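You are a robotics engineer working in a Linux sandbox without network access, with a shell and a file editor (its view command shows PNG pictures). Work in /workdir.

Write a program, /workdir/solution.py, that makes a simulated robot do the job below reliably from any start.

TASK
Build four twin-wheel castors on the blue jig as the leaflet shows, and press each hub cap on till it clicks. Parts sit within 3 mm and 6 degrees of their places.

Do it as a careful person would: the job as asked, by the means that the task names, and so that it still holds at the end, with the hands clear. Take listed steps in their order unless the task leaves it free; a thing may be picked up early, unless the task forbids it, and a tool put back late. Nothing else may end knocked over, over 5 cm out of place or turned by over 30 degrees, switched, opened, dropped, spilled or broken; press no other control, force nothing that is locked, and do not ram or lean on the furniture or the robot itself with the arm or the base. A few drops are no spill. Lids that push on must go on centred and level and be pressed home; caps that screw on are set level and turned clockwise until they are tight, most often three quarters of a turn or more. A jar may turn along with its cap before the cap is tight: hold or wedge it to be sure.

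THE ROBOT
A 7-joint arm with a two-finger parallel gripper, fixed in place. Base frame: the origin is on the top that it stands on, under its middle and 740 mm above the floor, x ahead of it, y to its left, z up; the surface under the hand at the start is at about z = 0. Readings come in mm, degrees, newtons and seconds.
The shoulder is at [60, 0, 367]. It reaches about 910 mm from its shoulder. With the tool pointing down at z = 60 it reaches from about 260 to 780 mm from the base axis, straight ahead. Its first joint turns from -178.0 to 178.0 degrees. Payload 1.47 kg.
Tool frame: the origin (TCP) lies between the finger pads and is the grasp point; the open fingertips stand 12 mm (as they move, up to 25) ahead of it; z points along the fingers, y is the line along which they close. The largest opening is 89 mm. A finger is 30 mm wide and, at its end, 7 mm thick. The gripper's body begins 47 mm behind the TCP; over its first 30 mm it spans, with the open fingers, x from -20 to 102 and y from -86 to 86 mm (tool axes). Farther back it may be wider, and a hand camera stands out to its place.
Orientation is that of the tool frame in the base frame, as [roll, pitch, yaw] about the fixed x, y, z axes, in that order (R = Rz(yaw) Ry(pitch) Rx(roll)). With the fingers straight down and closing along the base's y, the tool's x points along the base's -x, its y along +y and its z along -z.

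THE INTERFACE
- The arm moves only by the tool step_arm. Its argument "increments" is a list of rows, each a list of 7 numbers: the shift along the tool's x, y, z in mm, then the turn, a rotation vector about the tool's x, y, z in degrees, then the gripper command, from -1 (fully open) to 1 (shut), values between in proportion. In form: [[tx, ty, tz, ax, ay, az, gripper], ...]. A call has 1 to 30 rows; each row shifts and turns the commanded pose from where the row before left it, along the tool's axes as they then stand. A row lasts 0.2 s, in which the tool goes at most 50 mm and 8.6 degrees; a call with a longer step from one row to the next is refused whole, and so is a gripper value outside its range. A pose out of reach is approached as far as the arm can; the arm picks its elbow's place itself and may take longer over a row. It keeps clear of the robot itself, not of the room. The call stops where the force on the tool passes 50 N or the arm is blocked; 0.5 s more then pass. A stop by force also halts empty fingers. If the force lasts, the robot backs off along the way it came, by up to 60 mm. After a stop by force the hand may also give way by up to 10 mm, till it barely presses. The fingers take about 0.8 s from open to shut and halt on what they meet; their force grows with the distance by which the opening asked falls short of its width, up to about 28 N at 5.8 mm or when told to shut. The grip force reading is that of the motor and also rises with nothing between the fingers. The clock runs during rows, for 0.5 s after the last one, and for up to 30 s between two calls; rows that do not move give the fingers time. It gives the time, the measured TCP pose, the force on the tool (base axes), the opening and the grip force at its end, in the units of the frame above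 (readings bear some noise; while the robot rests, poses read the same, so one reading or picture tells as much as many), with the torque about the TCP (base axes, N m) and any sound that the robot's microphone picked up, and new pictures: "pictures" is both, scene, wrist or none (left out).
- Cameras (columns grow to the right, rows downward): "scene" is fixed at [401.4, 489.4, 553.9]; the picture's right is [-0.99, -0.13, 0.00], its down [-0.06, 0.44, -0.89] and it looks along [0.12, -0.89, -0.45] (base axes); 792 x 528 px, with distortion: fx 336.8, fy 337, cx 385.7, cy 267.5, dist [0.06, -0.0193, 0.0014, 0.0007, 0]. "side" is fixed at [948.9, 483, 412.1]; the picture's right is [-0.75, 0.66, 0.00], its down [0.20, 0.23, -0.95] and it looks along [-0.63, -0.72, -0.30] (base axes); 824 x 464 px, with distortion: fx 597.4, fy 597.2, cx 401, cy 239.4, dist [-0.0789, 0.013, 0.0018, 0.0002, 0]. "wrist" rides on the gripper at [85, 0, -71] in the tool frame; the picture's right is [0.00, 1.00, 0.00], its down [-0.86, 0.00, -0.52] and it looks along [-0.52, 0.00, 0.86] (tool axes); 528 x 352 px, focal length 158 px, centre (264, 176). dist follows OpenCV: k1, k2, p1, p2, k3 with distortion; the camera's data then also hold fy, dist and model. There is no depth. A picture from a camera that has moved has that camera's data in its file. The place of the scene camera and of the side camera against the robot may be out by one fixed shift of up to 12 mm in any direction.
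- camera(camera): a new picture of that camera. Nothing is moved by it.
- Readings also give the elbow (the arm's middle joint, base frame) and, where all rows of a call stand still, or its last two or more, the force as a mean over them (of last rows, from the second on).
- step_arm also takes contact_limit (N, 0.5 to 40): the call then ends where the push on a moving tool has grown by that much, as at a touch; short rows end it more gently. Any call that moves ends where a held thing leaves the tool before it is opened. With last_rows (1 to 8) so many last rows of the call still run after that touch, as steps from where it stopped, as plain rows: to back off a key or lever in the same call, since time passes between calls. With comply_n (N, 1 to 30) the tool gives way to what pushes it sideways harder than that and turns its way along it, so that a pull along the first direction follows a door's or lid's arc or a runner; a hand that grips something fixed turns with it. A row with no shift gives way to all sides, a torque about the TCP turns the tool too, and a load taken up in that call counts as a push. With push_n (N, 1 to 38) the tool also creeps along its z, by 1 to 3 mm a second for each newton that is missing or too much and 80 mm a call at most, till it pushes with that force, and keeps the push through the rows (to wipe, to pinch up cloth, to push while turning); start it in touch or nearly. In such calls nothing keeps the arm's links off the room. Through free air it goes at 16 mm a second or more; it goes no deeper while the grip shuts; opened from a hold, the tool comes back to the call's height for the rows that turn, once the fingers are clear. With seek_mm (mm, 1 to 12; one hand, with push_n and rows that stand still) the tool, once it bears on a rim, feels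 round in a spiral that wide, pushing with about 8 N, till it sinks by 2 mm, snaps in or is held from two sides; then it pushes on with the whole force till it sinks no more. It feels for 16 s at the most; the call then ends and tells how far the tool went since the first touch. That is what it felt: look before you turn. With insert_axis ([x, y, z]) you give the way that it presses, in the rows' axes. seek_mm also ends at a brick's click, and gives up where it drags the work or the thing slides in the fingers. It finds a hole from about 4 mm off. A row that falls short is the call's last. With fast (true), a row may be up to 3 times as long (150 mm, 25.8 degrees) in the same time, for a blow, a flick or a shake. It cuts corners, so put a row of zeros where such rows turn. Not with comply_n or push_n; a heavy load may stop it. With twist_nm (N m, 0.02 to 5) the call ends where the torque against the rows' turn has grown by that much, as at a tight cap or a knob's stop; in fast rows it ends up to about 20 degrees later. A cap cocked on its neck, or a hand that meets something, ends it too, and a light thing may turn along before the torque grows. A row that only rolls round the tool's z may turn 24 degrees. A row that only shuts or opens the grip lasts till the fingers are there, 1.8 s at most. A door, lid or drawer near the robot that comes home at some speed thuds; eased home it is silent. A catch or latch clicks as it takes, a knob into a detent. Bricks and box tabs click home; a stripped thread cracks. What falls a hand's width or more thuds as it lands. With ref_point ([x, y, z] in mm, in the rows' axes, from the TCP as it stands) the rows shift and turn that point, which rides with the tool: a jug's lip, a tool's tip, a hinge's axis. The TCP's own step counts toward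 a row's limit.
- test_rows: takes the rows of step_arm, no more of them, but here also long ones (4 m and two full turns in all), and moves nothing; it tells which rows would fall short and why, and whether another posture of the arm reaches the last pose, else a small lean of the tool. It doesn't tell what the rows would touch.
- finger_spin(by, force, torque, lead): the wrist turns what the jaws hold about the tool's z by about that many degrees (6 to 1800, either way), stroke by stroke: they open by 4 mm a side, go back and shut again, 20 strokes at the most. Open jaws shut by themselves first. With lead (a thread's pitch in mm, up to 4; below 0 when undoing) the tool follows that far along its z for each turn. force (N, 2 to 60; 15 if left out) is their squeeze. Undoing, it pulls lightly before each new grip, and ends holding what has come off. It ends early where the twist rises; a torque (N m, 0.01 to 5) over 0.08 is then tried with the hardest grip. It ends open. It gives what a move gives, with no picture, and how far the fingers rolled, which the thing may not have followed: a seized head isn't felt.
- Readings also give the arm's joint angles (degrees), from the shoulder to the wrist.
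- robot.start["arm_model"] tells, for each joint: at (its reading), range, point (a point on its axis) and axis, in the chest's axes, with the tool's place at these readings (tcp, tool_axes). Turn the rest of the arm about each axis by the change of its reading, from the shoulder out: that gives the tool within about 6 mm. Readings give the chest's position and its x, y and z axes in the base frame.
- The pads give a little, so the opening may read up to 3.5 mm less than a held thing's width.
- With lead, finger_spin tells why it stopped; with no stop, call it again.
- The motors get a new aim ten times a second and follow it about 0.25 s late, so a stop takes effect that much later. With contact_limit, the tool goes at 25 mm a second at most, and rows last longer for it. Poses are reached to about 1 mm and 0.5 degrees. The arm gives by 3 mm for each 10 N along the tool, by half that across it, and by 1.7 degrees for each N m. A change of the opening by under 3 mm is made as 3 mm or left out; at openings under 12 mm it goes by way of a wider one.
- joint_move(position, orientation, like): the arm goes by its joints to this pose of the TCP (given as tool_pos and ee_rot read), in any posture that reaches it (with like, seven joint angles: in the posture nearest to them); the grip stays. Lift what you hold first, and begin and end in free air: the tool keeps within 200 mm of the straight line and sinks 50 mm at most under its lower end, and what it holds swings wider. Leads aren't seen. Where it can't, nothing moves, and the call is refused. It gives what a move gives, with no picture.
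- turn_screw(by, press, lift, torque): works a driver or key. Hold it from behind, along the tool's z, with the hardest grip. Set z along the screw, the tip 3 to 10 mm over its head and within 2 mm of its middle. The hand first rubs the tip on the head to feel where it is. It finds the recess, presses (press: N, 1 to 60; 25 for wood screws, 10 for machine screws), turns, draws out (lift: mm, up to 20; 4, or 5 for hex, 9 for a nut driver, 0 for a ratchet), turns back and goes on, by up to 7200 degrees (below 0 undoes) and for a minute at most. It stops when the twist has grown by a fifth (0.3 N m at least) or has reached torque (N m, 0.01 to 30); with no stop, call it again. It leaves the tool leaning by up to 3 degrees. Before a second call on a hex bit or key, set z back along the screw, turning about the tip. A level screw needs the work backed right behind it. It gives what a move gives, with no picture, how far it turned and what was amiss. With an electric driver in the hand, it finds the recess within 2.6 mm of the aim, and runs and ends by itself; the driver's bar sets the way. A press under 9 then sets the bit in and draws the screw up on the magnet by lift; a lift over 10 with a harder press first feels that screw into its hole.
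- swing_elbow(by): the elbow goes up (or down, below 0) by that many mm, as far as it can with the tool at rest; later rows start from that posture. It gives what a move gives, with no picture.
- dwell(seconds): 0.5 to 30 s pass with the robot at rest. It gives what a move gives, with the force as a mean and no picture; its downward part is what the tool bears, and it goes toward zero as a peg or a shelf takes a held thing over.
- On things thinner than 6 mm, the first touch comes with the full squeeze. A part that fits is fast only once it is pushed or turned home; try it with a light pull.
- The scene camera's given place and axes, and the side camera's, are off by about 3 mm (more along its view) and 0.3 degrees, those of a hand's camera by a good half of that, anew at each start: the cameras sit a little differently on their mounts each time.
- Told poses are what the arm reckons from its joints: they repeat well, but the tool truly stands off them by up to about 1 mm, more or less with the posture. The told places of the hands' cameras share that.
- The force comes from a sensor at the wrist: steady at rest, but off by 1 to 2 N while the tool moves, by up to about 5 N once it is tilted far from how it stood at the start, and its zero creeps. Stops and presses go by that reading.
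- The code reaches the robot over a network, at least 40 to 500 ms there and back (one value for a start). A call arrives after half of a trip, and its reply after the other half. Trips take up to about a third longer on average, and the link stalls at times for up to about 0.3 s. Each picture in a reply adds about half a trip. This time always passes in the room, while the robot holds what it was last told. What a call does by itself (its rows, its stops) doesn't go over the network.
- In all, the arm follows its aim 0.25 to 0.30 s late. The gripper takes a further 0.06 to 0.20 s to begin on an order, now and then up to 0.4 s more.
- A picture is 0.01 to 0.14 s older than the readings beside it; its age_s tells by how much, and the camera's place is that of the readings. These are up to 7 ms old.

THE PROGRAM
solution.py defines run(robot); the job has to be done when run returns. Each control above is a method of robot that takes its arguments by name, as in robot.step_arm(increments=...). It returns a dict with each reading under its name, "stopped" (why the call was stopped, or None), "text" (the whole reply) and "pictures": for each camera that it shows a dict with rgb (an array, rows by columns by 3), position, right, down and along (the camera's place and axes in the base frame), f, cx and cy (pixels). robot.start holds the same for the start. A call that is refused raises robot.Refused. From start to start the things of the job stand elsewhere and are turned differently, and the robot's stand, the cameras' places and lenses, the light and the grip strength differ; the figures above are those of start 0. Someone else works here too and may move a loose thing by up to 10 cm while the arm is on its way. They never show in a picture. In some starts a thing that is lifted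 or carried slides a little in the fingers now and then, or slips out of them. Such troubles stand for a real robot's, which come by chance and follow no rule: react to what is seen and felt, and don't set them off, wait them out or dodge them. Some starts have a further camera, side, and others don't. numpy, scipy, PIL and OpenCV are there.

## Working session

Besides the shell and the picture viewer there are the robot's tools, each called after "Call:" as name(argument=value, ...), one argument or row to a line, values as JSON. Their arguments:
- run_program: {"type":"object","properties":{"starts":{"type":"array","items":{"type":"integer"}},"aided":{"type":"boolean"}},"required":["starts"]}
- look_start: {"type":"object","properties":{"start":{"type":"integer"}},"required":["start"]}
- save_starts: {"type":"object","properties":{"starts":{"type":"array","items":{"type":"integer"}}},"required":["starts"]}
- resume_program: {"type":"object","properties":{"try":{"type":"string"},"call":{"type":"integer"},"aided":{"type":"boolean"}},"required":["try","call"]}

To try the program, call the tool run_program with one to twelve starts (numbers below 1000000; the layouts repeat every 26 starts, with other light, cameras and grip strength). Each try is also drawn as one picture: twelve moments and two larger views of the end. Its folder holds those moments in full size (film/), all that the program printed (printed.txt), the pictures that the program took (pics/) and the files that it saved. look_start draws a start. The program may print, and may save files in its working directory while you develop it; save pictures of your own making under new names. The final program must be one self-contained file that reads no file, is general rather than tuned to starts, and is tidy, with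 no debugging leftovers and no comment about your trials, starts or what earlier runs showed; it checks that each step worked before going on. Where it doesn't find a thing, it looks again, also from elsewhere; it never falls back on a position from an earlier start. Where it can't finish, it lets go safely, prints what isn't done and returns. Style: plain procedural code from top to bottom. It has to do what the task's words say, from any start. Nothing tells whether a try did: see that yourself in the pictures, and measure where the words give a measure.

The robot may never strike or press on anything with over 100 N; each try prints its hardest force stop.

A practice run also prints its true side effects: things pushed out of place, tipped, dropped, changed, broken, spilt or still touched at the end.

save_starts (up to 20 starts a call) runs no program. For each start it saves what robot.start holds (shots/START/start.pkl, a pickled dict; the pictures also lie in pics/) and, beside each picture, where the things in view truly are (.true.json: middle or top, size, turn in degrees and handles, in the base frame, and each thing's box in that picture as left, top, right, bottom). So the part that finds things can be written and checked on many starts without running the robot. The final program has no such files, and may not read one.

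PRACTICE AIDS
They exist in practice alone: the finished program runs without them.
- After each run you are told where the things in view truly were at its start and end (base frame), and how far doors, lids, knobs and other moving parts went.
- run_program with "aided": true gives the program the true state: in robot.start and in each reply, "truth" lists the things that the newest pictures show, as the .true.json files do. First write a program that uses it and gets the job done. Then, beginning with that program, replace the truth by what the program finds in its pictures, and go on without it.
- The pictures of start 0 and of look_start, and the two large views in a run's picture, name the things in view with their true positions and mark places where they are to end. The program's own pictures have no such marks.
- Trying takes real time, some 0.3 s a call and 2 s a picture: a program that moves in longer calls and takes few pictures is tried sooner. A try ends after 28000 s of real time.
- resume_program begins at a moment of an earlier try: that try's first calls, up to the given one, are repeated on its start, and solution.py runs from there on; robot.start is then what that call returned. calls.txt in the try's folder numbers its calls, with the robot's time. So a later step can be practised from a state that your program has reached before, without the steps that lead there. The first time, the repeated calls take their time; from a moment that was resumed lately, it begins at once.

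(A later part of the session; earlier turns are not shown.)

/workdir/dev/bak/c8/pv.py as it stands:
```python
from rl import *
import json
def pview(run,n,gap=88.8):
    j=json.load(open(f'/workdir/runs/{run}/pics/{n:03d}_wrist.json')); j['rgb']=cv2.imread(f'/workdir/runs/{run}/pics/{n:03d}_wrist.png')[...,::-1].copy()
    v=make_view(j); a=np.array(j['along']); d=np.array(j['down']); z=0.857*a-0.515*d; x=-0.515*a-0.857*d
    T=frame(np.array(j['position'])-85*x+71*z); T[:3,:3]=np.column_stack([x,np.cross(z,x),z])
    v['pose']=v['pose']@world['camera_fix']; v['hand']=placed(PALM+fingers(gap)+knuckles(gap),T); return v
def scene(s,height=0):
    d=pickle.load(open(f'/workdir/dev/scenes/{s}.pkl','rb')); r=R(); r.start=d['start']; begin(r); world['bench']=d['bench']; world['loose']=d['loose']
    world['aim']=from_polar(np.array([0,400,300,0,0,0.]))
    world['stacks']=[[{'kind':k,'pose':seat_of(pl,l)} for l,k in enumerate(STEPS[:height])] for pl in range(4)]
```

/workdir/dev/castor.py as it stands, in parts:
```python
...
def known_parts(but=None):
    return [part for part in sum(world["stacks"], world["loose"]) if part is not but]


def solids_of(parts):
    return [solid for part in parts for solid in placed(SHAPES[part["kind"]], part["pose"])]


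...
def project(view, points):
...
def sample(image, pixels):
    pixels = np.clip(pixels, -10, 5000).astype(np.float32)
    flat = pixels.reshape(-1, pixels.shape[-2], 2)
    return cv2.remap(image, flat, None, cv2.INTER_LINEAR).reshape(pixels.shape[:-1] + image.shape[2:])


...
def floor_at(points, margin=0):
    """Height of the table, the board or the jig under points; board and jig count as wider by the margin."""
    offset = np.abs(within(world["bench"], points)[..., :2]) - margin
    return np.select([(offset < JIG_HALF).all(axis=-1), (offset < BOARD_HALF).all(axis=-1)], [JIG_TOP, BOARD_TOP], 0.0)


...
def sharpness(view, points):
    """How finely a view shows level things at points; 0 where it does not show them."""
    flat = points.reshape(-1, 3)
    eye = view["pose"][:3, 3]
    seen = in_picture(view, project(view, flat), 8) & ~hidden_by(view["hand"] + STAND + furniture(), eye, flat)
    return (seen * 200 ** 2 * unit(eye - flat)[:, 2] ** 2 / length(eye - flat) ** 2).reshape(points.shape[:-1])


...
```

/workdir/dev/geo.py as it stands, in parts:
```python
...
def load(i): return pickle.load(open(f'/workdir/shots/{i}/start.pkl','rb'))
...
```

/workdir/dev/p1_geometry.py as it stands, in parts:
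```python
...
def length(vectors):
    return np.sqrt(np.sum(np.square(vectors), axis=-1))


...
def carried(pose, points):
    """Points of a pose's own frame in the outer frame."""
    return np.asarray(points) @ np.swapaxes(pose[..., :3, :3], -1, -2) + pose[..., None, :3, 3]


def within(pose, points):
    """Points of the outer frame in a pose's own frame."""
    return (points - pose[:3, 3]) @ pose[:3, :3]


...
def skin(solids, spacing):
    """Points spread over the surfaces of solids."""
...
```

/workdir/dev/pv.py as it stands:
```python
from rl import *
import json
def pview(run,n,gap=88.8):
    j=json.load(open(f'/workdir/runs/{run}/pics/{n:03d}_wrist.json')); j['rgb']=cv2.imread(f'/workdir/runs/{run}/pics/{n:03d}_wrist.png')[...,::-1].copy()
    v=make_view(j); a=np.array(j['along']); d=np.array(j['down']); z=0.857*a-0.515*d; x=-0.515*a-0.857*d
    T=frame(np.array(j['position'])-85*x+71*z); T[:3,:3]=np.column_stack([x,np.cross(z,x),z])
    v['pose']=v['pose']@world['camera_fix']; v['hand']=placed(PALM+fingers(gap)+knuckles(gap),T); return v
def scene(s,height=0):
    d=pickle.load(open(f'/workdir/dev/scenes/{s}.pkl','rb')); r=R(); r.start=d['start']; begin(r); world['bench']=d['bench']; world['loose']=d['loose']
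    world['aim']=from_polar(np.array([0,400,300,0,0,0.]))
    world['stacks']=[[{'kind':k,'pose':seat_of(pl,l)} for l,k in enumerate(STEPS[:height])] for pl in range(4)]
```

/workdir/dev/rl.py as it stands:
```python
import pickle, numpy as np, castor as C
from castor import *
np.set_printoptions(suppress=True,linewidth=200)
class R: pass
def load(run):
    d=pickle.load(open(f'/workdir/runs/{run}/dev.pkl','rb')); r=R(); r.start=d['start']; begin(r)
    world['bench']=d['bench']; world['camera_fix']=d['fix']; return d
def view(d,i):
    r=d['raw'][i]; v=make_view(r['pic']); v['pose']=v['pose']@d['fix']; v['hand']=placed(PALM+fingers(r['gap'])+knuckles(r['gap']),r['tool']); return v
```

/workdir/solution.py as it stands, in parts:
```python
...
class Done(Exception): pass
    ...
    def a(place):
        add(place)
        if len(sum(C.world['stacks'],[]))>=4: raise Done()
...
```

```bash
cd /workdir/runs; for r in 100 104 114; do echo == $r; sed -n '/LAID/,$p' 041_start$r/log.txt | grep -v ' check \| tap \| seated\| pocket\| held \| feel \|insp cap.*-> cap' | cut -c1-170 | head -60; done
```

```text
== 100
 237.1 v20 LAID
 356.4 v35 insp wheel 0.61 -> wheel 0.63 tilt 0.0 [-15. 155.  17.]
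 386.1 v38 insp pin 0.56 -> pin 0.56 tilt 99.0 [-21. -37.  33.]
 430.5 v44 insp pin 0.31 -> pin 0.37 tilt 108.0 [-144.  143.   12.]
 523.9 v58 insp pin 0.28 -> pin 0.4 tilt 108.0 [-144.  142.   12.]
 547.6 v61 insp pin 0.25 -> pin 0.16 tilt 81.0 [ 117. -370.   26.]
 573.1 v64 insp pin 0.23 -> cap 0.1 tilt 89.0 [-412. -435.   12.]
 573.1 v64 STOCK lacking [1, 0, 0, 0] fix [ 0.8  0.8 -0.2]
 573.1 v64 STRAYS [('pin', np.float64(0.56))]
 573.1 v64 STAGE pin [233. 148.  38.] 99 cost 73.3 [-63.  35.  18.] [ 60. 551.   3.] 15 [  0.   0. -45.]
 597.6 v65 track pin 0.49 [0.1 0.9 0. ] [1.5 0.  0.1] | true-est [0.5, -0.4, 1.2]
 605.2 v65 grip pin 8.0 27.8 [-0.1 -0.3 -0.1]
REFUSED joint it found no way there; nothing moved
REFUSED joint it found no way there; nothing moved
 622.8 v65 down [-0.1  0.4  0.8]
 650.5 v68 insp pin 0 -> pin 0.59 tilt 0.0 [-220.  380.   30.]
 650.5 v68 PLAN 0 pin [ 287. -121.    9.] cost 20.5 [-2.  0. 10.] [-5.  1. 10.] -30
 663.7 v69 track pin 0.57 [-1.   1.1 -0. ] [-0.  0.  0.] | true-est [-0.9, 1.3, -0.0]
 670.9 v69 grip pin 8.0 28.2 [ 0.1 -0.1  0.1]
 704.8 v72 PLAN 1 pin [ 60. 550.   0.] cost 13.5 [0. 0. 0.] [-6. -0.  0.] 90
 714.9 v73 track pin 0.5 [-0.3 -1.2 -0. ] [ 0. -0.  0.] | true-est [-1.2, 0.8, -0.0]
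 722.0 v73 grip pin 8.0 28.0 [ 0.  -0.1  0. ]
 756.8 v76 STAGE pin [165. 313.  22.] 108 cost 75.8 [104. -37.  -9.] [ 60. 551.   3.] 15 [  0.   0. -55.]
 765.4 v77 track pin 0.51 [ 0.4 -0.3 -0.1] [ 0.6 -0.3  0.1] | true-est [0.6, 0.1, -0.3]
 771.4 v77 met [ 0.3  0.4 -0.3]
 774.0 v77 grip pin 8.0 28.1 [ 0.3 -0.1  0.5]
REFUSED joint it found no way there; nothing moved
 789.8 v77 down [-0.3  0.3  0.4]
 816.9 v80 insp pin 0 -> pin 0.6 tilt 0.0 [-220.  379.   30.]
 816.9 v80 PLAN 2 pin [ 60. 549.   0.] cost 13.4 [-0. -0.  0.] [ 5. -0. -0.] 90
 824.9 v81 track pin 0.46 [-0.3 -1.5 -0. ] [ 0. -0.  0.] | true-est [-1.1, 0.5, -0.0]
 832.0 v81 grip pin 8.0 27.0 [ 0.2  0.  -0.1]
 863.3 v84 TROUBLE RuntimeError('no pin was found') 
1061.8 v111 insp wheel 0.63 -> wheel 0.64 tilt 0.0 [-15. 155.  17.]
1186.9 v128 insp pin 0.26 -> pin 0.22 tilt 108.0 [-137.  342.   20.]
1216.4 v131 insp pin 0.22 -> pin 0.18 tilt 81.0 [ 117. -370.   26.]
1241.8 v134 insp pin 0.22 -> pin 0.2 tilt 99.0 [38. 96. 29.]
1241.8 v134 STOCK lacking [1, 0, 0, 0] fix [ 0.8  0.8 -0.2]
1241.8 v134 TROUBLE RuntimeError('no pin was found') 
1452.6 v161 insp wheel 0.62 -> wheel 0.64 tilt 0.0 [-15. 155.  17.]
1578.9 v178 insp pin 0.36 -> pin 0.13 tilt 108.0 [-445.  415.   12.]
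1578.9 v178 insp pin 0.26 -> pin 0 tilt 99.0 [-323. -278.    8.]
1602.9 v181 insp pin 0.21 -> pin 0.22 tilt 108.0 [-128.  337.   21.]
1602.9 v181 STOCK lacking [1, 0, 0, 0] fix [ 0.8  0.8 -0.2]
1602.9 v181 TROUBLE RuntimeError('no pin was found') 
1817.0 v208 insp wheel 0.64 -> wheel 0.64 tilt 0.0 [-15. 155.  17.]
1868.5 v214 insp pin 0.23 -> pin 0.26 tilt 99.0 [ 99. 341.  17.]
1964.3 v228 insp pin 0.23 -> pin 0.2 tilt 108.0 [-137.  337.   21.]
1964.3 v228 STOCK lacking [1, 0, 0, 0] fix [ 0.8  0.8 -0.2]
1964.3 v228 TROUBLE RuntimeError('no pin was found') 
2179.2 v255 insp wheel 0.63 -> wheel 0.64 tilt 0.0 [-15. 155.  17.]
2234.0 v261 insp pin 0.23 -> pin 0.21 tilt 90.0 [ 104. -368.   19.]
2297.3 v272 insp pin 0.35 -> pin 0 tilt 0.0 [-419.   36.   30.]
2334.7 v275 insp pin 0.26 -> pin 0.21 tilt 108.0 [-136.  337.   21.]
2334.7 v275 STOCK lacking [1, 0, 0, 0] fix [ 0.8  0.8 -0.2]
2334.7 v275 TROUBLE RuntimeError('no pin was found') 
2547.5 v302 insp wheel 0.62 -> wheel 0.63 tilt 0.0 [-15. 155.  17.]
2669.4 v319 insp pin 0.39 -> pin 0.14 tilt 90.0 [-443.  430.   12.]
2692.1 v322 insp pin 0.21 -> pin 0.21 tilt 108.0 [-127.  336.   21.]
2724.2 v325 insp pin 0.2 -> pin 0.17 tilt 90.0 [-380. -296.   12.]
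== 104
 275.8 v18 LAID
 410.8 v33 insp wheel 0.64 -> wheel 0.68 tilt 0.0 [-261.  100.    8.]
 441.7 v36 insp pin 0.37 -> pin 0.5 tilt 108.0 [-144.  179.   12.]
 467.6 v39 insp pin 0.3 -> pin 0.47 tilt 90.0 [-141.  -21.   13.]
 494.0 v42 insp pin 0.26 -> pin 0.49 tilt 72.0 [-95.  74.  29.]
 574.2 v54 insp pin 0.28 -> pin 0 tilt 99.0 [-448. -396.    8.]
 574.2 v54 insp pin 0.27 -> pin 0 tilt 99.0 [-449. -467.    8.]
 611.7 v57 insp pin 0.22 -> pin 0.31 tilt 108.0 [ 216. -476.   12.]
 647.2 v60 insp pin 0.22 -> pin 0.22 tilt 108.0 [-131.  337.   21.]
 647.2 v60 STOCK lacking [1, 0, 0, 0] fix [ 0.7 -1.5  0.5]
 647.2 v60 STAGE pin [ 349. -108.   12.] 90 cost 76.3 [107.  41.  30.] [589.   0.   3.] 15 [-0.  0. 25.]
 672.2 v61 track pin 0.46 [-0.2  0.2 -0. ] [ 0.2 -0.1 -0. ] | true-est [-1.0, 1.7, 0.4]
 679.3 v61 met [-0.7 -0.3 -2.8]
 682.1 v61 grip pin 8.2 28.4 [-0.4 -0.1  1. ]
 697.2 v61 down [-0.1  0.1  1.5]
 725.3 v64 insp pin 0 -> pin 0.58 tilt 0.0 [-280.  219.   30.]
 725.3 v64 PLAN 0 pin [589.   0.   0.] cost 13.4 [-0.  0. -0.] [-4. -0.  0.] 0
 734.7 v65 track pin 0.41 [-0.8  0.6 -0. ] [0. 0. 0.] | true-est [-1.3, 0.9, -0.0]
 742.9 v65 grip pin 8.2 27.9 [-0.3  0.3  0. ]
 848.5 v70 STAGE pin [ 444. -156.   20.] 72 cost 41.0 [-63.  20.  10.] [590.   0.   3.] 15 [ -0.  -0. -35.]
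 861.5 v71 track pin 0.62 [ 0.5  0.2 -0.2] [ 0.2 -0.3 -0. ] | true-est [0.6, -0.8, -1.4]
 870.0 v71 grip pin 8.2 27.8 [0.1 0.4 3.2]
 883.7 v71 down [ 0.7 -0.1  0.6]
 911.8 v74 insp pin 0 -> pin 0.57 tilt 0.0 [-280.  220.   30.]
 911.8 v74 PLAN 1 pin [590.   0.   0.] cost 13.4 [-0.  0.  0.] [ 3. -0.  0.] 0
 921.3 v75 track pin 0.51 [-0.7  0.7 -0. ] [-0.  0.  0.] | true-est [-1.1, 0.8, -0.0]
 929.4 v75 grip pin 8.2 28.1 [ 0.4 -0.2 -0.1]
 963.5 v78 STAGE pin [ 548. -164.   22.] 108 cost 67.2 [103. -37.  -9.] [590.   0.   3.] 15 [ -0.  -0. -55.]
 976.1 v79 track pin 0.56 [-0.4 -0.2 -0.2] [ 0.3 -0.4  0.1] | true-est [1.5, 2.0, -0.2]
 984.5 v79 grip pin 8.2 27.9 [-0.2 -0.5  0.2]
REFUSED joint it found no way there; nothing moved
1001.4 v79 down [-0.4 -0.   0.4]
1030.8 v82 insp pin 0 -> pin 0.56 tilt 0.0 [-280.  219.   30.]
1030.8 v82 PLAN 2 pin [588.  -0.   0.] cost 13.5 [ 0.  0. -0.] [ 6. -0.  0.] 0
1041.1 v83 track pin 0.43 [-0.7  0.4 -0. ] [0. 0. 0.] | true-est [-1.2, 0.0, -0.0]
1049.3 v83 grip pin 8.2 27.6 [-0.1 -0.5 -0.2]
1087.6 v86 TROUBLE RuntimeError('no pin was found') 
1309.3 v113 insp pin 0.25 -> pin 0.23 tilt 99.0 [-133.  339.   17.]
1336.4 v116 insp pin 0.24 -> pin 0.21 tilt 99.0 [  87. -235.   17.]
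1367.2 v119 insp pin 0.23 -> pin 0.3 tilt 108.0 [-144. -152.   17.]
1386.3 v122 insp pin 0.2 -> pin 0.27 tilt 90.0 [-137. -344.   18.]
1479.5 v137 insp pin 0.25 -> pin 0.26 tilt 81.0 [-139. -347.   25.]
1506.1 v140 insp pin 0.22 -> pin 0.24 tilt 99.0 [-136.  338.   17.]
1506.1 v140 STOCK lacking [0, 0, 0, 0] fix [ 0.7 -1.5  0.5]
1506.1 v140 STAGE pin [ 247. -135.   26.] 108 cost 29.6 [ 36. -12.  -7.] [620.   0.  13.] 99 [-0.  0. 11.]
1530.2 v141 track pin 0.16 [ 0.1  1.2 -0. ] [0.3 0.  0.1] | true-est [-112.8, 93.2, 34.1]
1530.2 v141 TROUBLE RuntimeError('the pin is no longer where it was') 
1759.4 v168 insp wheel 0.67 -> wheel 0.67 tilt 0.0 [-261.  100.    8.]
1790.2 v171 insp pin 0.3 -> pin 0.22 tilt 99.0 [-136.  338.   17.]
1827.5 v174 insp pin 0.23 -> pin 0.28 tilt 99.0 [ 216. -475.    8.]
1918.9 v188 insp pin 0.24 -> pin 0.27 tilt 108.0 [-163. -323.   12.]
1951.2 v191 insp pin 0.22 -> pin 0.16 tilt 99.0 [-419. -162.    8.]
1951.2 v191 STOCK lacking [1, 0, 0, 0] fix [ 0.7 -1.5  0.5]
1951.2 v191 TROUBLE RuntimeError('no pin was found') 
2193.0 v218 insp wheel 0.61 -> wheel 0.68 tilt 0.0 [-261.  100.    8.]
2226.2 v221 insp pin 0.26 -> pin 0.22 tilt 108.0 [-131.  337.   21.]
2313.1 v233 insp pin 0.26 -> pin 0 tilt 99.0 [-448. -435.    8.]
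2356.8 v236 insp pin 0.21 -> pin 0.21 tilt 108.0 [-130.  337.   21.]
2391.9 v239 insp pin 0.2 -> pin 0.31 tilt 72.0 [ 196. -492.   21.]
2391.9 v239 STOCK lacking [1, 0, 0, 0] fix [ 0.7 -1.5  0.5]
== 114
 361.2 v33 LAID
 479.1 v48 insp wheel 0.65 -> wheel 0.65 tilt 0.0 [-95. 155.  17.]
REFUSED joint it found no way there; nothing moved
 606.9 v63 insp pin 0.38 -> pin 0.46 tilt 90.0 [-143.  -20.   13.]
 629.5 v66 insp pin 0.3 -> pin 0.52 tilt 72.0 [-97.  74.  30.]
 719.1 v80 insp pin 0.32 -> pin 0.41 tilt 72.0 [-101.  125.   32.]
 741.0 v83 insp pin 0.23 -> pin 0.21 tilt 108.0 [ 109. -161.   21.]
 741.0 v83 STOCK lacking [1, 0, 0, 0] fix [-0.9  1.8  1.7]
 741.0 v83 STAGE pin [320. 171.  13.] 90 cost 72.3 [102.  44.  26.] [372. 318.   3.] 15 [-1.  0. 25.]
 773.2 v84 track pin 0.52 [ 1.1  0.1 -0.1] [ 1.8 -0.2 -0. ] | true-est [-1.3, 1.3, 0.2]
 780.4 v84 grip pin 8.2 28.2 [-0.1  0.6  0.2]
 793.3 v84 down [-0.2 -0.  -0.1]
 818.3 v87 insp pin 0 -> pin 0.6 tilt 0.0 [-241.  119.   30.]
 818.3 v87 PLAN 0 pin [371. 318.   0.] cost 13.4 [-1. -0.  0.] [4. 0. 0.] 45
 827.0 v88 track pin 0.5 [-0.5 -0.6 -0. ] [0. 0. 0.] | true-est [-2.7, 0.5, -0.0]
 833.7 v88 grip pin 8.2 28.0 [ 0.   0.1 -0.3]
 859.2 v91 STAGE pin [456. 201.  23.] 72 cost 45.2 [21. -4. 11.] [373. 319.   3.] 15 [ -1.  -0. -45.]
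 873.4 v92 track pin 0.32 [ 1.1  0.5 -0.4] [ 0.7 -0.6 -0.1] | true-est [0.3, 1.8, -4.9]
 880.6 v92 grip pin 8.2 28.1 [-0.3  0.   0.1]
 892.1 v92 down [-0.1 -0.3 -2.3]
 915.2 v95 insp pin 0 -> cap 0.24 tilt 98.0 [-240.  124.   13.]
 915.2 v95 TROUBLE RuntimeError('the pin did not stay where it was put') 
REFUSED joint it found no way there; nothing moved
1186.1 v131 insp pin 0.45 -> pin 0.49 tilt 99.0 [-240.  155.    8.]
1226.2 v137 insp pin 0.33 -> pin 0.18 tilt 108.0 [-352. -161.   12.]
1248.3 v140 insp pin 0.31 -> pin 0.54 tilt 72.0 [-96.  74.  30.]
1313.6 v152 insp pin 0.39 -> pin 0 tilt 99.0 [-414. -261.    8.]
1313.6 v152 insp pin 0.3 -> pin 0 tilt 99.0 [-433. -259.    8.]
1338.8 v155 insp pin 0.27 -> pin 0.23 tilt 108.0 [-445. -235.   12.]
1350.5 v158 insp pin 0.26 -> cap 0.0 tilt 90.0 [-428. -242.   14.]
1370.0 v161 insp pin 0.25 -> pin 0.17 tilt 90.0 [-418. -173.   12.]
1397.0 v164 insp pin 0.21 -> pin 0.15 tilt 90.0 [-417. -133.   12.]
1397.0 v164 STOCK lacking [1, 0, 0, 0] fix [-0.9  1.8  1.7]
1397.0 v164 STAGE pin [422. 205.  20.] 72 cost 41.2 [-70.  21.   7.] [458. 460.   3.] 15 [ -4.  -3. -35.]
1428.5 v165 track pin 0.56 [-0.1  0.  -0.3] [-0.3 -0.5  0.1] | true-est [0.1, -2.1, -2.5]
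1435.7 v165 grip pin 8.2 28.1 [-0.4  0.3 -0.1]
REFUSED joint it found no way there; nothing moved
1699.4 v201 insp pin 0.52 -> pin 0.51 tilt 99.0 [-240.  155.    8.]
1753.1 v207 insp pin 0.28 -> pin 0.27 tilt 99.0 [ 214. -473.    8.]
1776.8 v210 insp pin 0.27 -> pin 0.16 tilt 108.0 [-354. -171.   12.]
1800.3 v213 insp pin 0.21 -> pin 0.23 tilt 108.0 [ 91. 165.  21.]
1877.3 v227 insp pin 0.26 -> pin 0.4 tilt 99.0 [-453. -248.    8.]
1896.6 v230 insp pin 0.22 -> pin 0.17 tilt 90.0 [-407.  -49.   12.]
1922.9 v233 insp pin 0.21 -> pin 0.18 tilt 99.0 [-409. -157.    8.]
1922.9 v233 insp pin 0.21 -> pin 0 tilt 99.0 [-418. -263.    8.]
1922.9 v233 STOCK lacking [1, 0, 0, 0] fix [-0.9  1.8  1.7]
1922.9 v233 STAGE pin [376. 322.  13.] 99 cost 67.9 [-2.  1. 19.] [416. 418.   3.] 15 [ -5.  -5. -65.]
1944.0 v234 track pin 0.62 [ 0.3 -0.6 -0.4] [-1.  -0.7 -0.1] | true-est [-1.3, 0.6, 0.0]
1951.2 v234 grip pin 8.2 27.5 [-0.1 -0.4  0.3]
1963.7 v234 down [ 0.   0.4 -2.2]
1986.5 v237 insp pin 0 -> pin 0.57 tilt 0.0 [-280.  220.   30.]
1986.5 v237 PLAN 1 pin [416. 418.   0.] cost 13.4 [-5.  0. -0.] [-3.  0.  0.] 45
1995.4 v238 track pin 0.49 [-0.3 -0.8  0. ] [0. 0. 0.] | true-est [-3.5, 0.4, -0.0]
2002.6 v238 grip pin 8.2 27.6 [-0.2  0.3  0.1]
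2027.5 v241 TROUBLE RuntimeError('no pin could be taken') 
REFUSED joint it found no way there; nothing moved
2315.3 v280 insp pin 0.34 -> pin 0.17 tilt 90.0 [-352. -165.   12.]
2344.3 v283 insp pin 0.27 -> pin 0.22 tilt 99.0 [136. 341.  17.]
2369.1 v286 insp pin 0.27 -> pin 0.55 tilt 72.0 [-87.  78.  30.]
2469.1 v300 insp pin 0.23 -> pin 0.17 tilt 108.0 [-441. -492.   12.]
```

```bash
cd /workdir/dev && cat > t_nov.py <<'E'
from pv import *
import sys,time
STEP=3
def floor_spots():
    across, along = np.meshgrid(np.arange(-440, 260, STEP), np.arange(-570, 570, STEP))
    spots=carried(world['bench'],np.dstack([across,along,0*along])); spots[...,2]=floor_at(spots)+3
    return spots
def busy(views,spots):
    total,weights=0,0.01
    for view in views:
        free=np.ones(view['image'].shape[:2],np.float32)
        for solid in solids_of(known_parts()):
            points=skin([dict(solid,half=solid['half']+4)],8)
            if within(view['pose'],points)[:,2].min()>10:
                cv2.fillConvexPoly(free,cv2.convexHull(project(view,points).round().astype(np.int32)),0)
        px=project(view,spots)
        w=(cv2.erode(sharpness(view,spots),np.ones((5,5)))*sample(free,px))**2
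        total=total+w*sample(cv2.blur(length(view['field']),(3,3)),px); weights=weights+w
    return total/weights,weights
def segs(d):
    """view index ranges of surveys: views whose tool is high and that are not part of inspections"""
    insp=set(i for e in d['log'] if e[1]=='insp' for i in range(*e[0])); other=set(e[0] for e in d['log'] if e[1]!='insp')
    out=[]
    for end,loose in d['stocks']:
        i=end-1; idx=[]
        while i>=0 and i not in other and (not out or i>=out[-1][2]):
            if i not in insp: idx.append(i)
            i-=1
        stacks=[e[3] for e in d['log'] if e[1]!='insp' and e[0]<end]
        out.append((sorted(idx),loose,end,[p for p in (stacks[-1] if stacks else []) if 'score' not in p and abs(within(d['bench'],p['pose'][:3,3])[:2]).max()<55]))
    return out
if __name__=='__main__':
    ims=[]
    for run,k in (('041_start100',2),('041_start104',3),('041_start114',4)):
        d=load(run); S=segs(d); spots=floor_spots(); M=[]
        for idx,loose,end,st in (S[0],S[k]):
            world['loose']=[p for p in loose if p['score']>0.4]; world['stacks']=[st]
            t=time.time(); M.append(busy([view(d,i) for i in idx],spots)); print(run,idx,len(world['loose']),len(st),time.time()-t)
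        nov=np.maximum(M[1][0]-cv2.dilate(M[0][0],np.ones((3,3))),0)
        ims.append(np.hstack([M[0][0],M[1][0],2*nov,6*cv2.GaussianBlur(nov,(0,0),3)]))
    cv2.imwrite('/tmp/a.png',cv2.resize((np.vstack(ims)*255).clip(0,255).astype(np.uint8),None,fx=1.5,fy=1.5))
E
OMP_NUM_THREADS=1 python3 t_nov.py
```

```text
041_start100 [0, 1, 2, 3, 4, 5, 6, 7, 8, 9, 10, 11, 12, 13, 14] 20 0 9.479673862457275
041_start100 [97, 98, 99, 100, 101, 102, 103, 104, 105, 106, 107, 108, 115, 116, 117, 118, 119, 120, 121, 122, 123, 124, 125] 16 3 14.513589859008789
041_start104 [0, 1, 2, 3, 4, 5, 6, 7, 8, 9, 10, 11, 12, 13, 14] 20 0 10.014538526535034
041_start104 [154, 155, 156, 157, 158, 159, 160, 161, 162, 163, 164, 165, 175, 176, 177, 178, 179, 180, 181, 182, 183, 184, 185] 16 3 15.819159746170044
041_start114 [0, 1, 2, 3, 4, 5, 6, 7, 8, 9, 10, 11, 12, 13, 14] 20 0 10.210175514221191
041_start114 [254, 255, 256, 257, 258, 259, 260, 261, 262, 263, 264, 265, 287, 288, 289, 290, 291, 292, 293, 294, 295, 296, 297] 17 2 14.428876876831055
```

View /tmp/a.png

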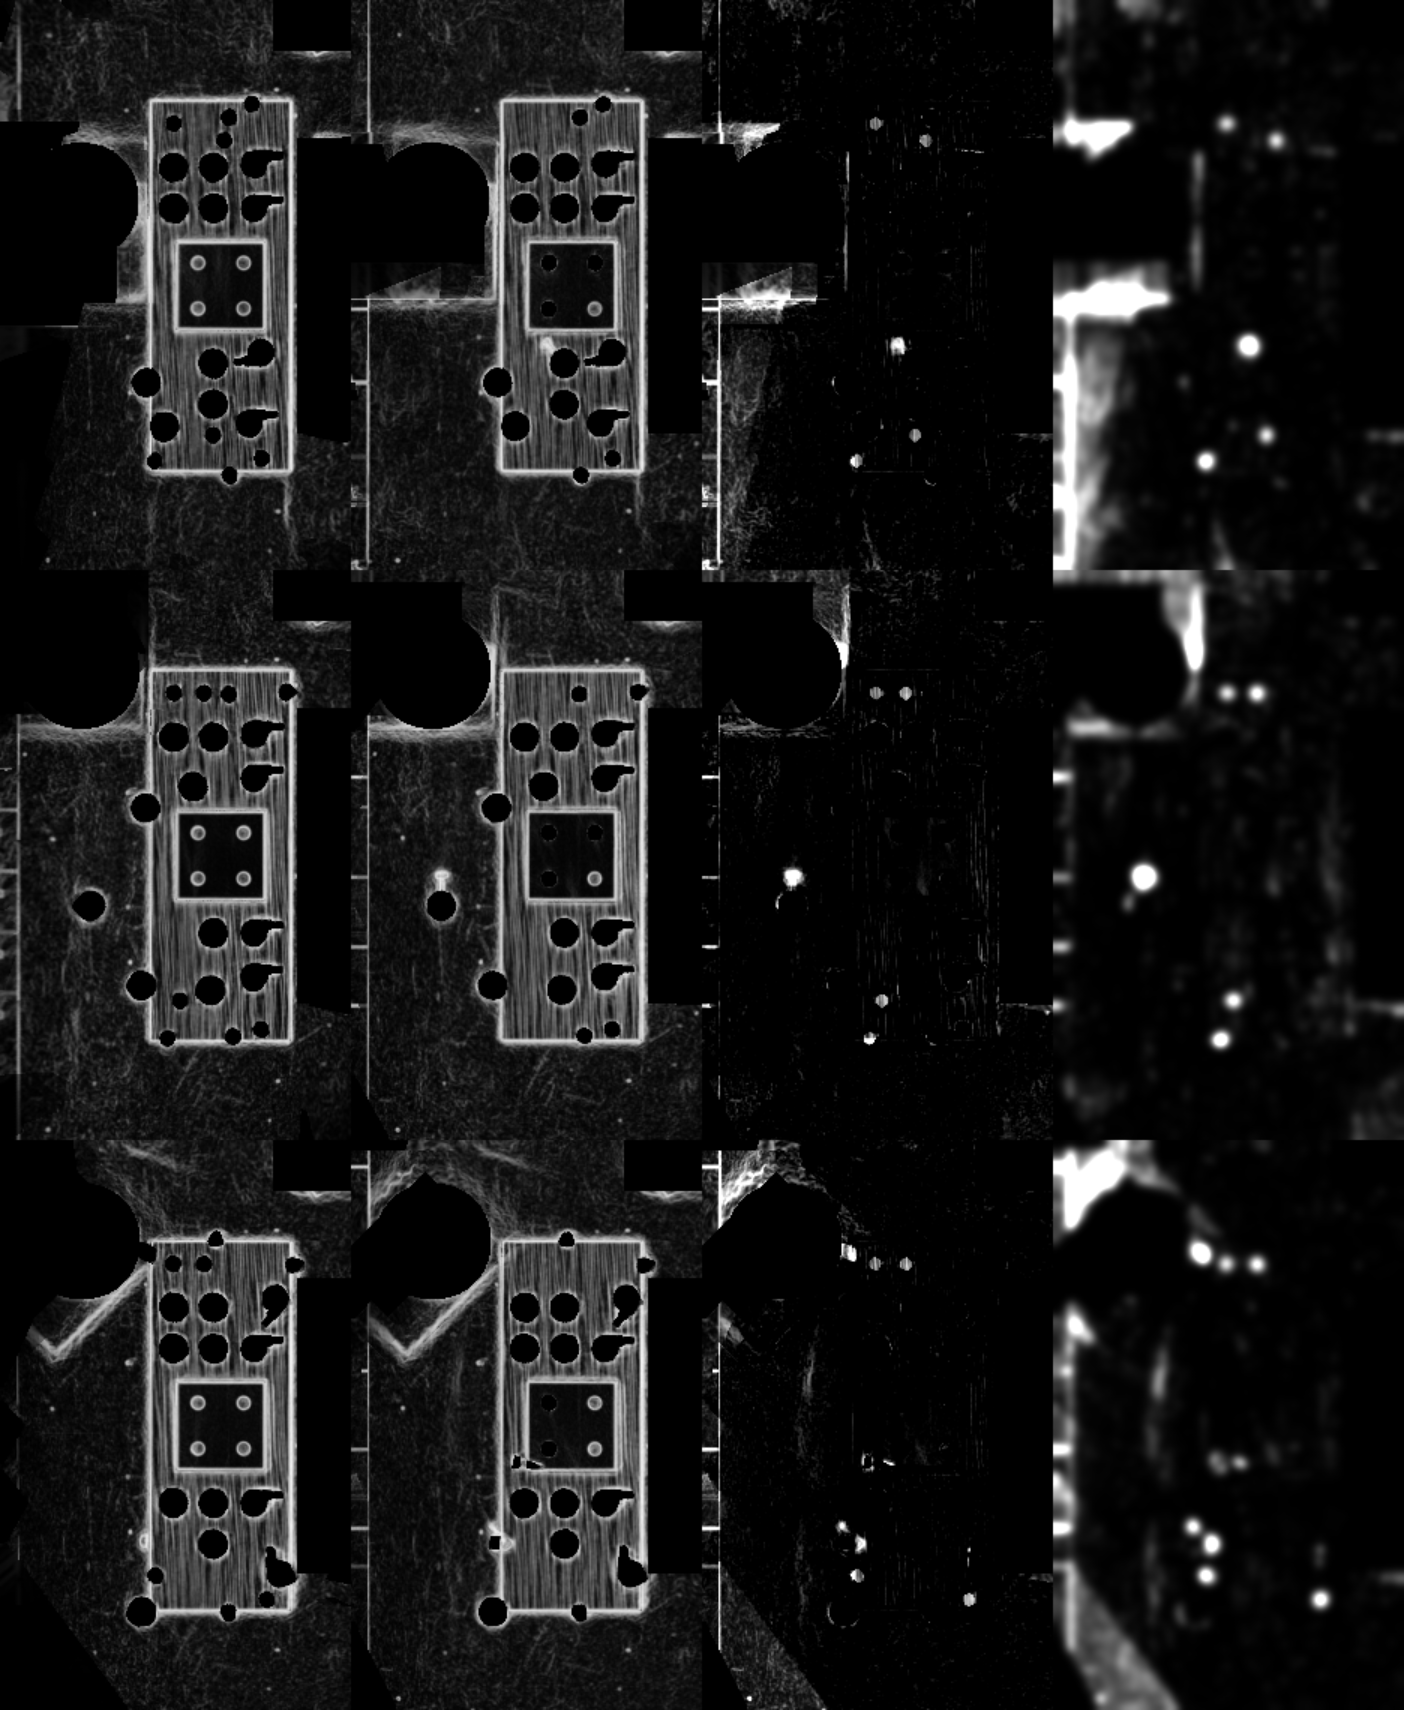

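```bash
cd /workdir/dev && ls -la && wc -l p*.py && cat mk.sh final.sh
```

```text
total 576
drwxr-xr-x 5 agent agent  4096 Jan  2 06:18 .
drwxr-xr-x 7 agent agent  4096 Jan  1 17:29 ..
drwxr-xr-x 2 agent agent  4096 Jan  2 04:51 __pycache__
drwxr-xr-x 5 agent agent  4096 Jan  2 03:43 bak
-rw-r--r-- 1 agent agent 85601 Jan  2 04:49 castor.py
-rw-r--r-- 1 agent agent   402 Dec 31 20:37 data.py
-rw-r--r-- 1 agent agent  3954 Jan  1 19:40 devrun.py
-rw-r--r-- 1 agent agent   155 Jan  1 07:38 ed.py
-rw-r--r-- 1 agent agent 81793 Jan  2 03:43 final.py
-rwxr-xr-x 1 agent agent   383 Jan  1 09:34 final.sh
-rw-r--r-- 1 agent agent  2658 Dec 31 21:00 fit_centres.py
-rw-r--r-- 1 agent agent  1493 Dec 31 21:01 fit_dims.py
-rw-r--r-- 1 agent agent  1698 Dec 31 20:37 fit_jig.py
-rw-r--r-- 1 agent agent  2028 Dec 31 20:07 geo.py
-rw-r--r-- 1 agent agent   775 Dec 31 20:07 kin0.py
-rw-r--r-- 1 agent agent  3537 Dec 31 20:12 lib0.py
-rwxr-xr-x 1 agent agent    55 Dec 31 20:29 mk.sh
-rw-r--r-- 1 agent agent  1441 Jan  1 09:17 mkscenes.py
-rw-r--r-- 1 agent agent   918 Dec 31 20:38 mosaic.py
-rw-r--r-- 1 agent agent   842 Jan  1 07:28 mosaic2.py
-rw-r--r-- 1 agent agent  9793 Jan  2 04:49 p1_geometry.py
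-rw-r--r-- 1 agent agent 10303 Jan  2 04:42 p2_motion.py
-rw-r--r-- 1 agent agent 15606 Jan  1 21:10 p3_vision.py
-rw-r--r-- 1 agent agent 15138 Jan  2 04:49 p4_parts.py
-rw-r--r-- 1 agent agent 10128 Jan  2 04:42 p5_grasp.py
-rw-r--r-- 1 agent agent 24633 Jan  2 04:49 p6_work.py
-rw-r--r-- 1 agent agent   862 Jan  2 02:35 pv.py
-rw-r--r-- 1 agent agent   916 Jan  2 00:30 resume.py
-rw-r--r-- 1 agent agent   474 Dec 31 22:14 rl.py
drwxr-xr-x 2 agent agent  4096 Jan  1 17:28 scenes
-rw-r--r-- 1 agent agent   657 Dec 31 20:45 show.py
-rw-r--r-- 1 agent agent  1265 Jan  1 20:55 stress.py
-rw-r--r-- 1 agent agent  1478 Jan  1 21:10 stress2.py
-rw-r--r-- 1 agent agent   283 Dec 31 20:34 sv.py
-rw-r--r-- 1 agent agent  1189 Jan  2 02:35 t_100.py
-rw-r--r-- 1 agent agent   791 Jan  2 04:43 t_148.py
-rw-r--r-- 1 agent agent   832 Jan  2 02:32 t_7.py
-rw-r--r-- 1 agent agent   850 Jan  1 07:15 t_b.py
-rw-r--r-- 1 agent agent  1345 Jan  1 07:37 t_c.py
-rw-r--r-- 1 agent agent   890 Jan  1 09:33 t_c2.py
-rw-r--r-- 1 agent agent  1398 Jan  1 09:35 t_c3.py
-rw-r--r-- 1 agent agent   970 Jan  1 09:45 t_c4.py
-rw-r--r-- 1 agent agent   588 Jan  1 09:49 t_c5.py
-rw-r--r-- 1 agent agent   699 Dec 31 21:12 t_dev.py
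-rw-r--r-- 1 agent agent  3062 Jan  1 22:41 t_dry.py
-rw-r--r-- 1 agent agent  1177 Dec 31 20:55 t_find.py
-rw-r--r-- 1 agent agent  1495 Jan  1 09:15 t_grey.py
-rw-r--r-- 1 agent agent  1056 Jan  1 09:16 t_insp.py
-rw-r--r-- 1 agent agent  1063 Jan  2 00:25 t_lb.py
-rw-r--r-- 1 agent agent  1111 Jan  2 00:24 t_lb2.py
-rw-r--r-- 1 agent agent   616 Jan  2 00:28 t_lb3.py
-rw-r--r-- 1 agent agent   864 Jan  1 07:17 t_lying.py
-rw-r--r-- 1 agent agent  2691 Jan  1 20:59 t_mc.py
-rw-r--r-- 1 agent agent  1293 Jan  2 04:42 t_mem.py
-rw-r--r-- 1 agent agent  2285 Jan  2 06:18 t_nov.py
-rw-r--r-- 1 agent agent  1219 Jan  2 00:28 t_perch.py
-rw-r--r-- 1 agent agent  1200 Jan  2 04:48 t_pin.py
-rw-r--r-- 1 agent agent   633 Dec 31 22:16 t_plain.py
-rw-r--r-- 1 agent agent   652 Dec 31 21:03 t_plan.py
-rw-r--r-- 1 agent agent  1230 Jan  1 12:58 t_r.py
-rw-r--r-- 1 agent agent   636 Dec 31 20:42 t_rod.py
-rw-r--r-- 1 agent agent   815 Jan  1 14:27 t_rod2.py
-rw-r--r-- 1 agent agent  1073 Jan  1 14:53 t_rod3.py
-rw-r--r-- 1 agent agent  1749 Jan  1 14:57 t_rod4.py
-rw-r--r-- 1 agent agent  1182 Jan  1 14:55 t_rod5.py
-rw-r--r-- 1 agent agent  2187 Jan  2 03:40 t_roll.py
-rw-r--r-- 1 agent agent   459 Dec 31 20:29 t_rough.py
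-rw-r--r-- 1 agent agent   995 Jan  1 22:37 t_sc.py
-rw-r--r-- 1 agent agent   417 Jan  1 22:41 t_sc2.py
-rw-r--r-- 1 agent agent   535 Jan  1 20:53 t_see.py
-rw-r--r-- 1 agent agent   804 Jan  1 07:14 t_show.py
-rw-r--r-- 1 agent agent   519 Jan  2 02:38 t_shut.py
-rw-r--r-- 1 agent agent   861 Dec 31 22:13 t_slide.py
-rw-r--r-- 1 agent agent   635 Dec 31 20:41 t_spots.py
-rw-r--r-- 1 agent agent   547 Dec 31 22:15 t_stack.py
-rw-r--r-- 1 agent agent   672 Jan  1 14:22 t_stuck.py
-rw-r--r-- 1 agent agent   407 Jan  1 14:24 t_stuck2.py
-rw-r--r-- 1 agent agent  1486 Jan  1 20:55 t_stuck3.py
-rw-r--r-- 1 agent agent   900 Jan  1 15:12 t_stuck4.py
-rw-r--r-- 1 agent agent  1160 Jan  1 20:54 t_stuck5.py
-rw-r--r-- 1 agent agent   873 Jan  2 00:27 t_sunk.py
-rw-r--r-- 1 agent agent  1033 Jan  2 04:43 t_tmp.py
-rw-r--r-- 1 agent agent  1114 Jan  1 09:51 t_w6.py
-rw-r--r-- 1 agent agent   991 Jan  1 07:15 t_yaw.py
-rw-r--r-- 1 agent agent   757 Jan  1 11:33 t_yaw2.py
-rw-r--r-- 1 agent agent   700 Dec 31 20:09 tile.py
-rw-r--r-- 1 agent agent    92 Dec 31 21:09 wrapper.py
  230 p1_geometry.py
  228 p2_motion.py
  289 p3_vision.py
  287 p4_parts.py
  196 p5_grasp.py
  487 p6_work.py
   11 pv.py
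 1728 total
#!/bin/sh
cd /workdir/dev; cat p[0-9]_*.py > castor.py
#!/bin/bash
cd /workdir/dev
cat p[0-9]_*.py | grep -v '#D$' | python3 -c "import sys; s=sys.stdin.read().rstrip()+'\n'; open('/workdir/dev/final.py','w').write(s)"
python3 -m pyflakes final.py 2>/dev/null | head
python3 -c "import ast;ast.parse(open('/workdir/dev/final.py').read())"
awk 'length>120{print FILENAME": "FNR": "length}' final.py
grep -n 'note(' final.py
wc -l final.py
```

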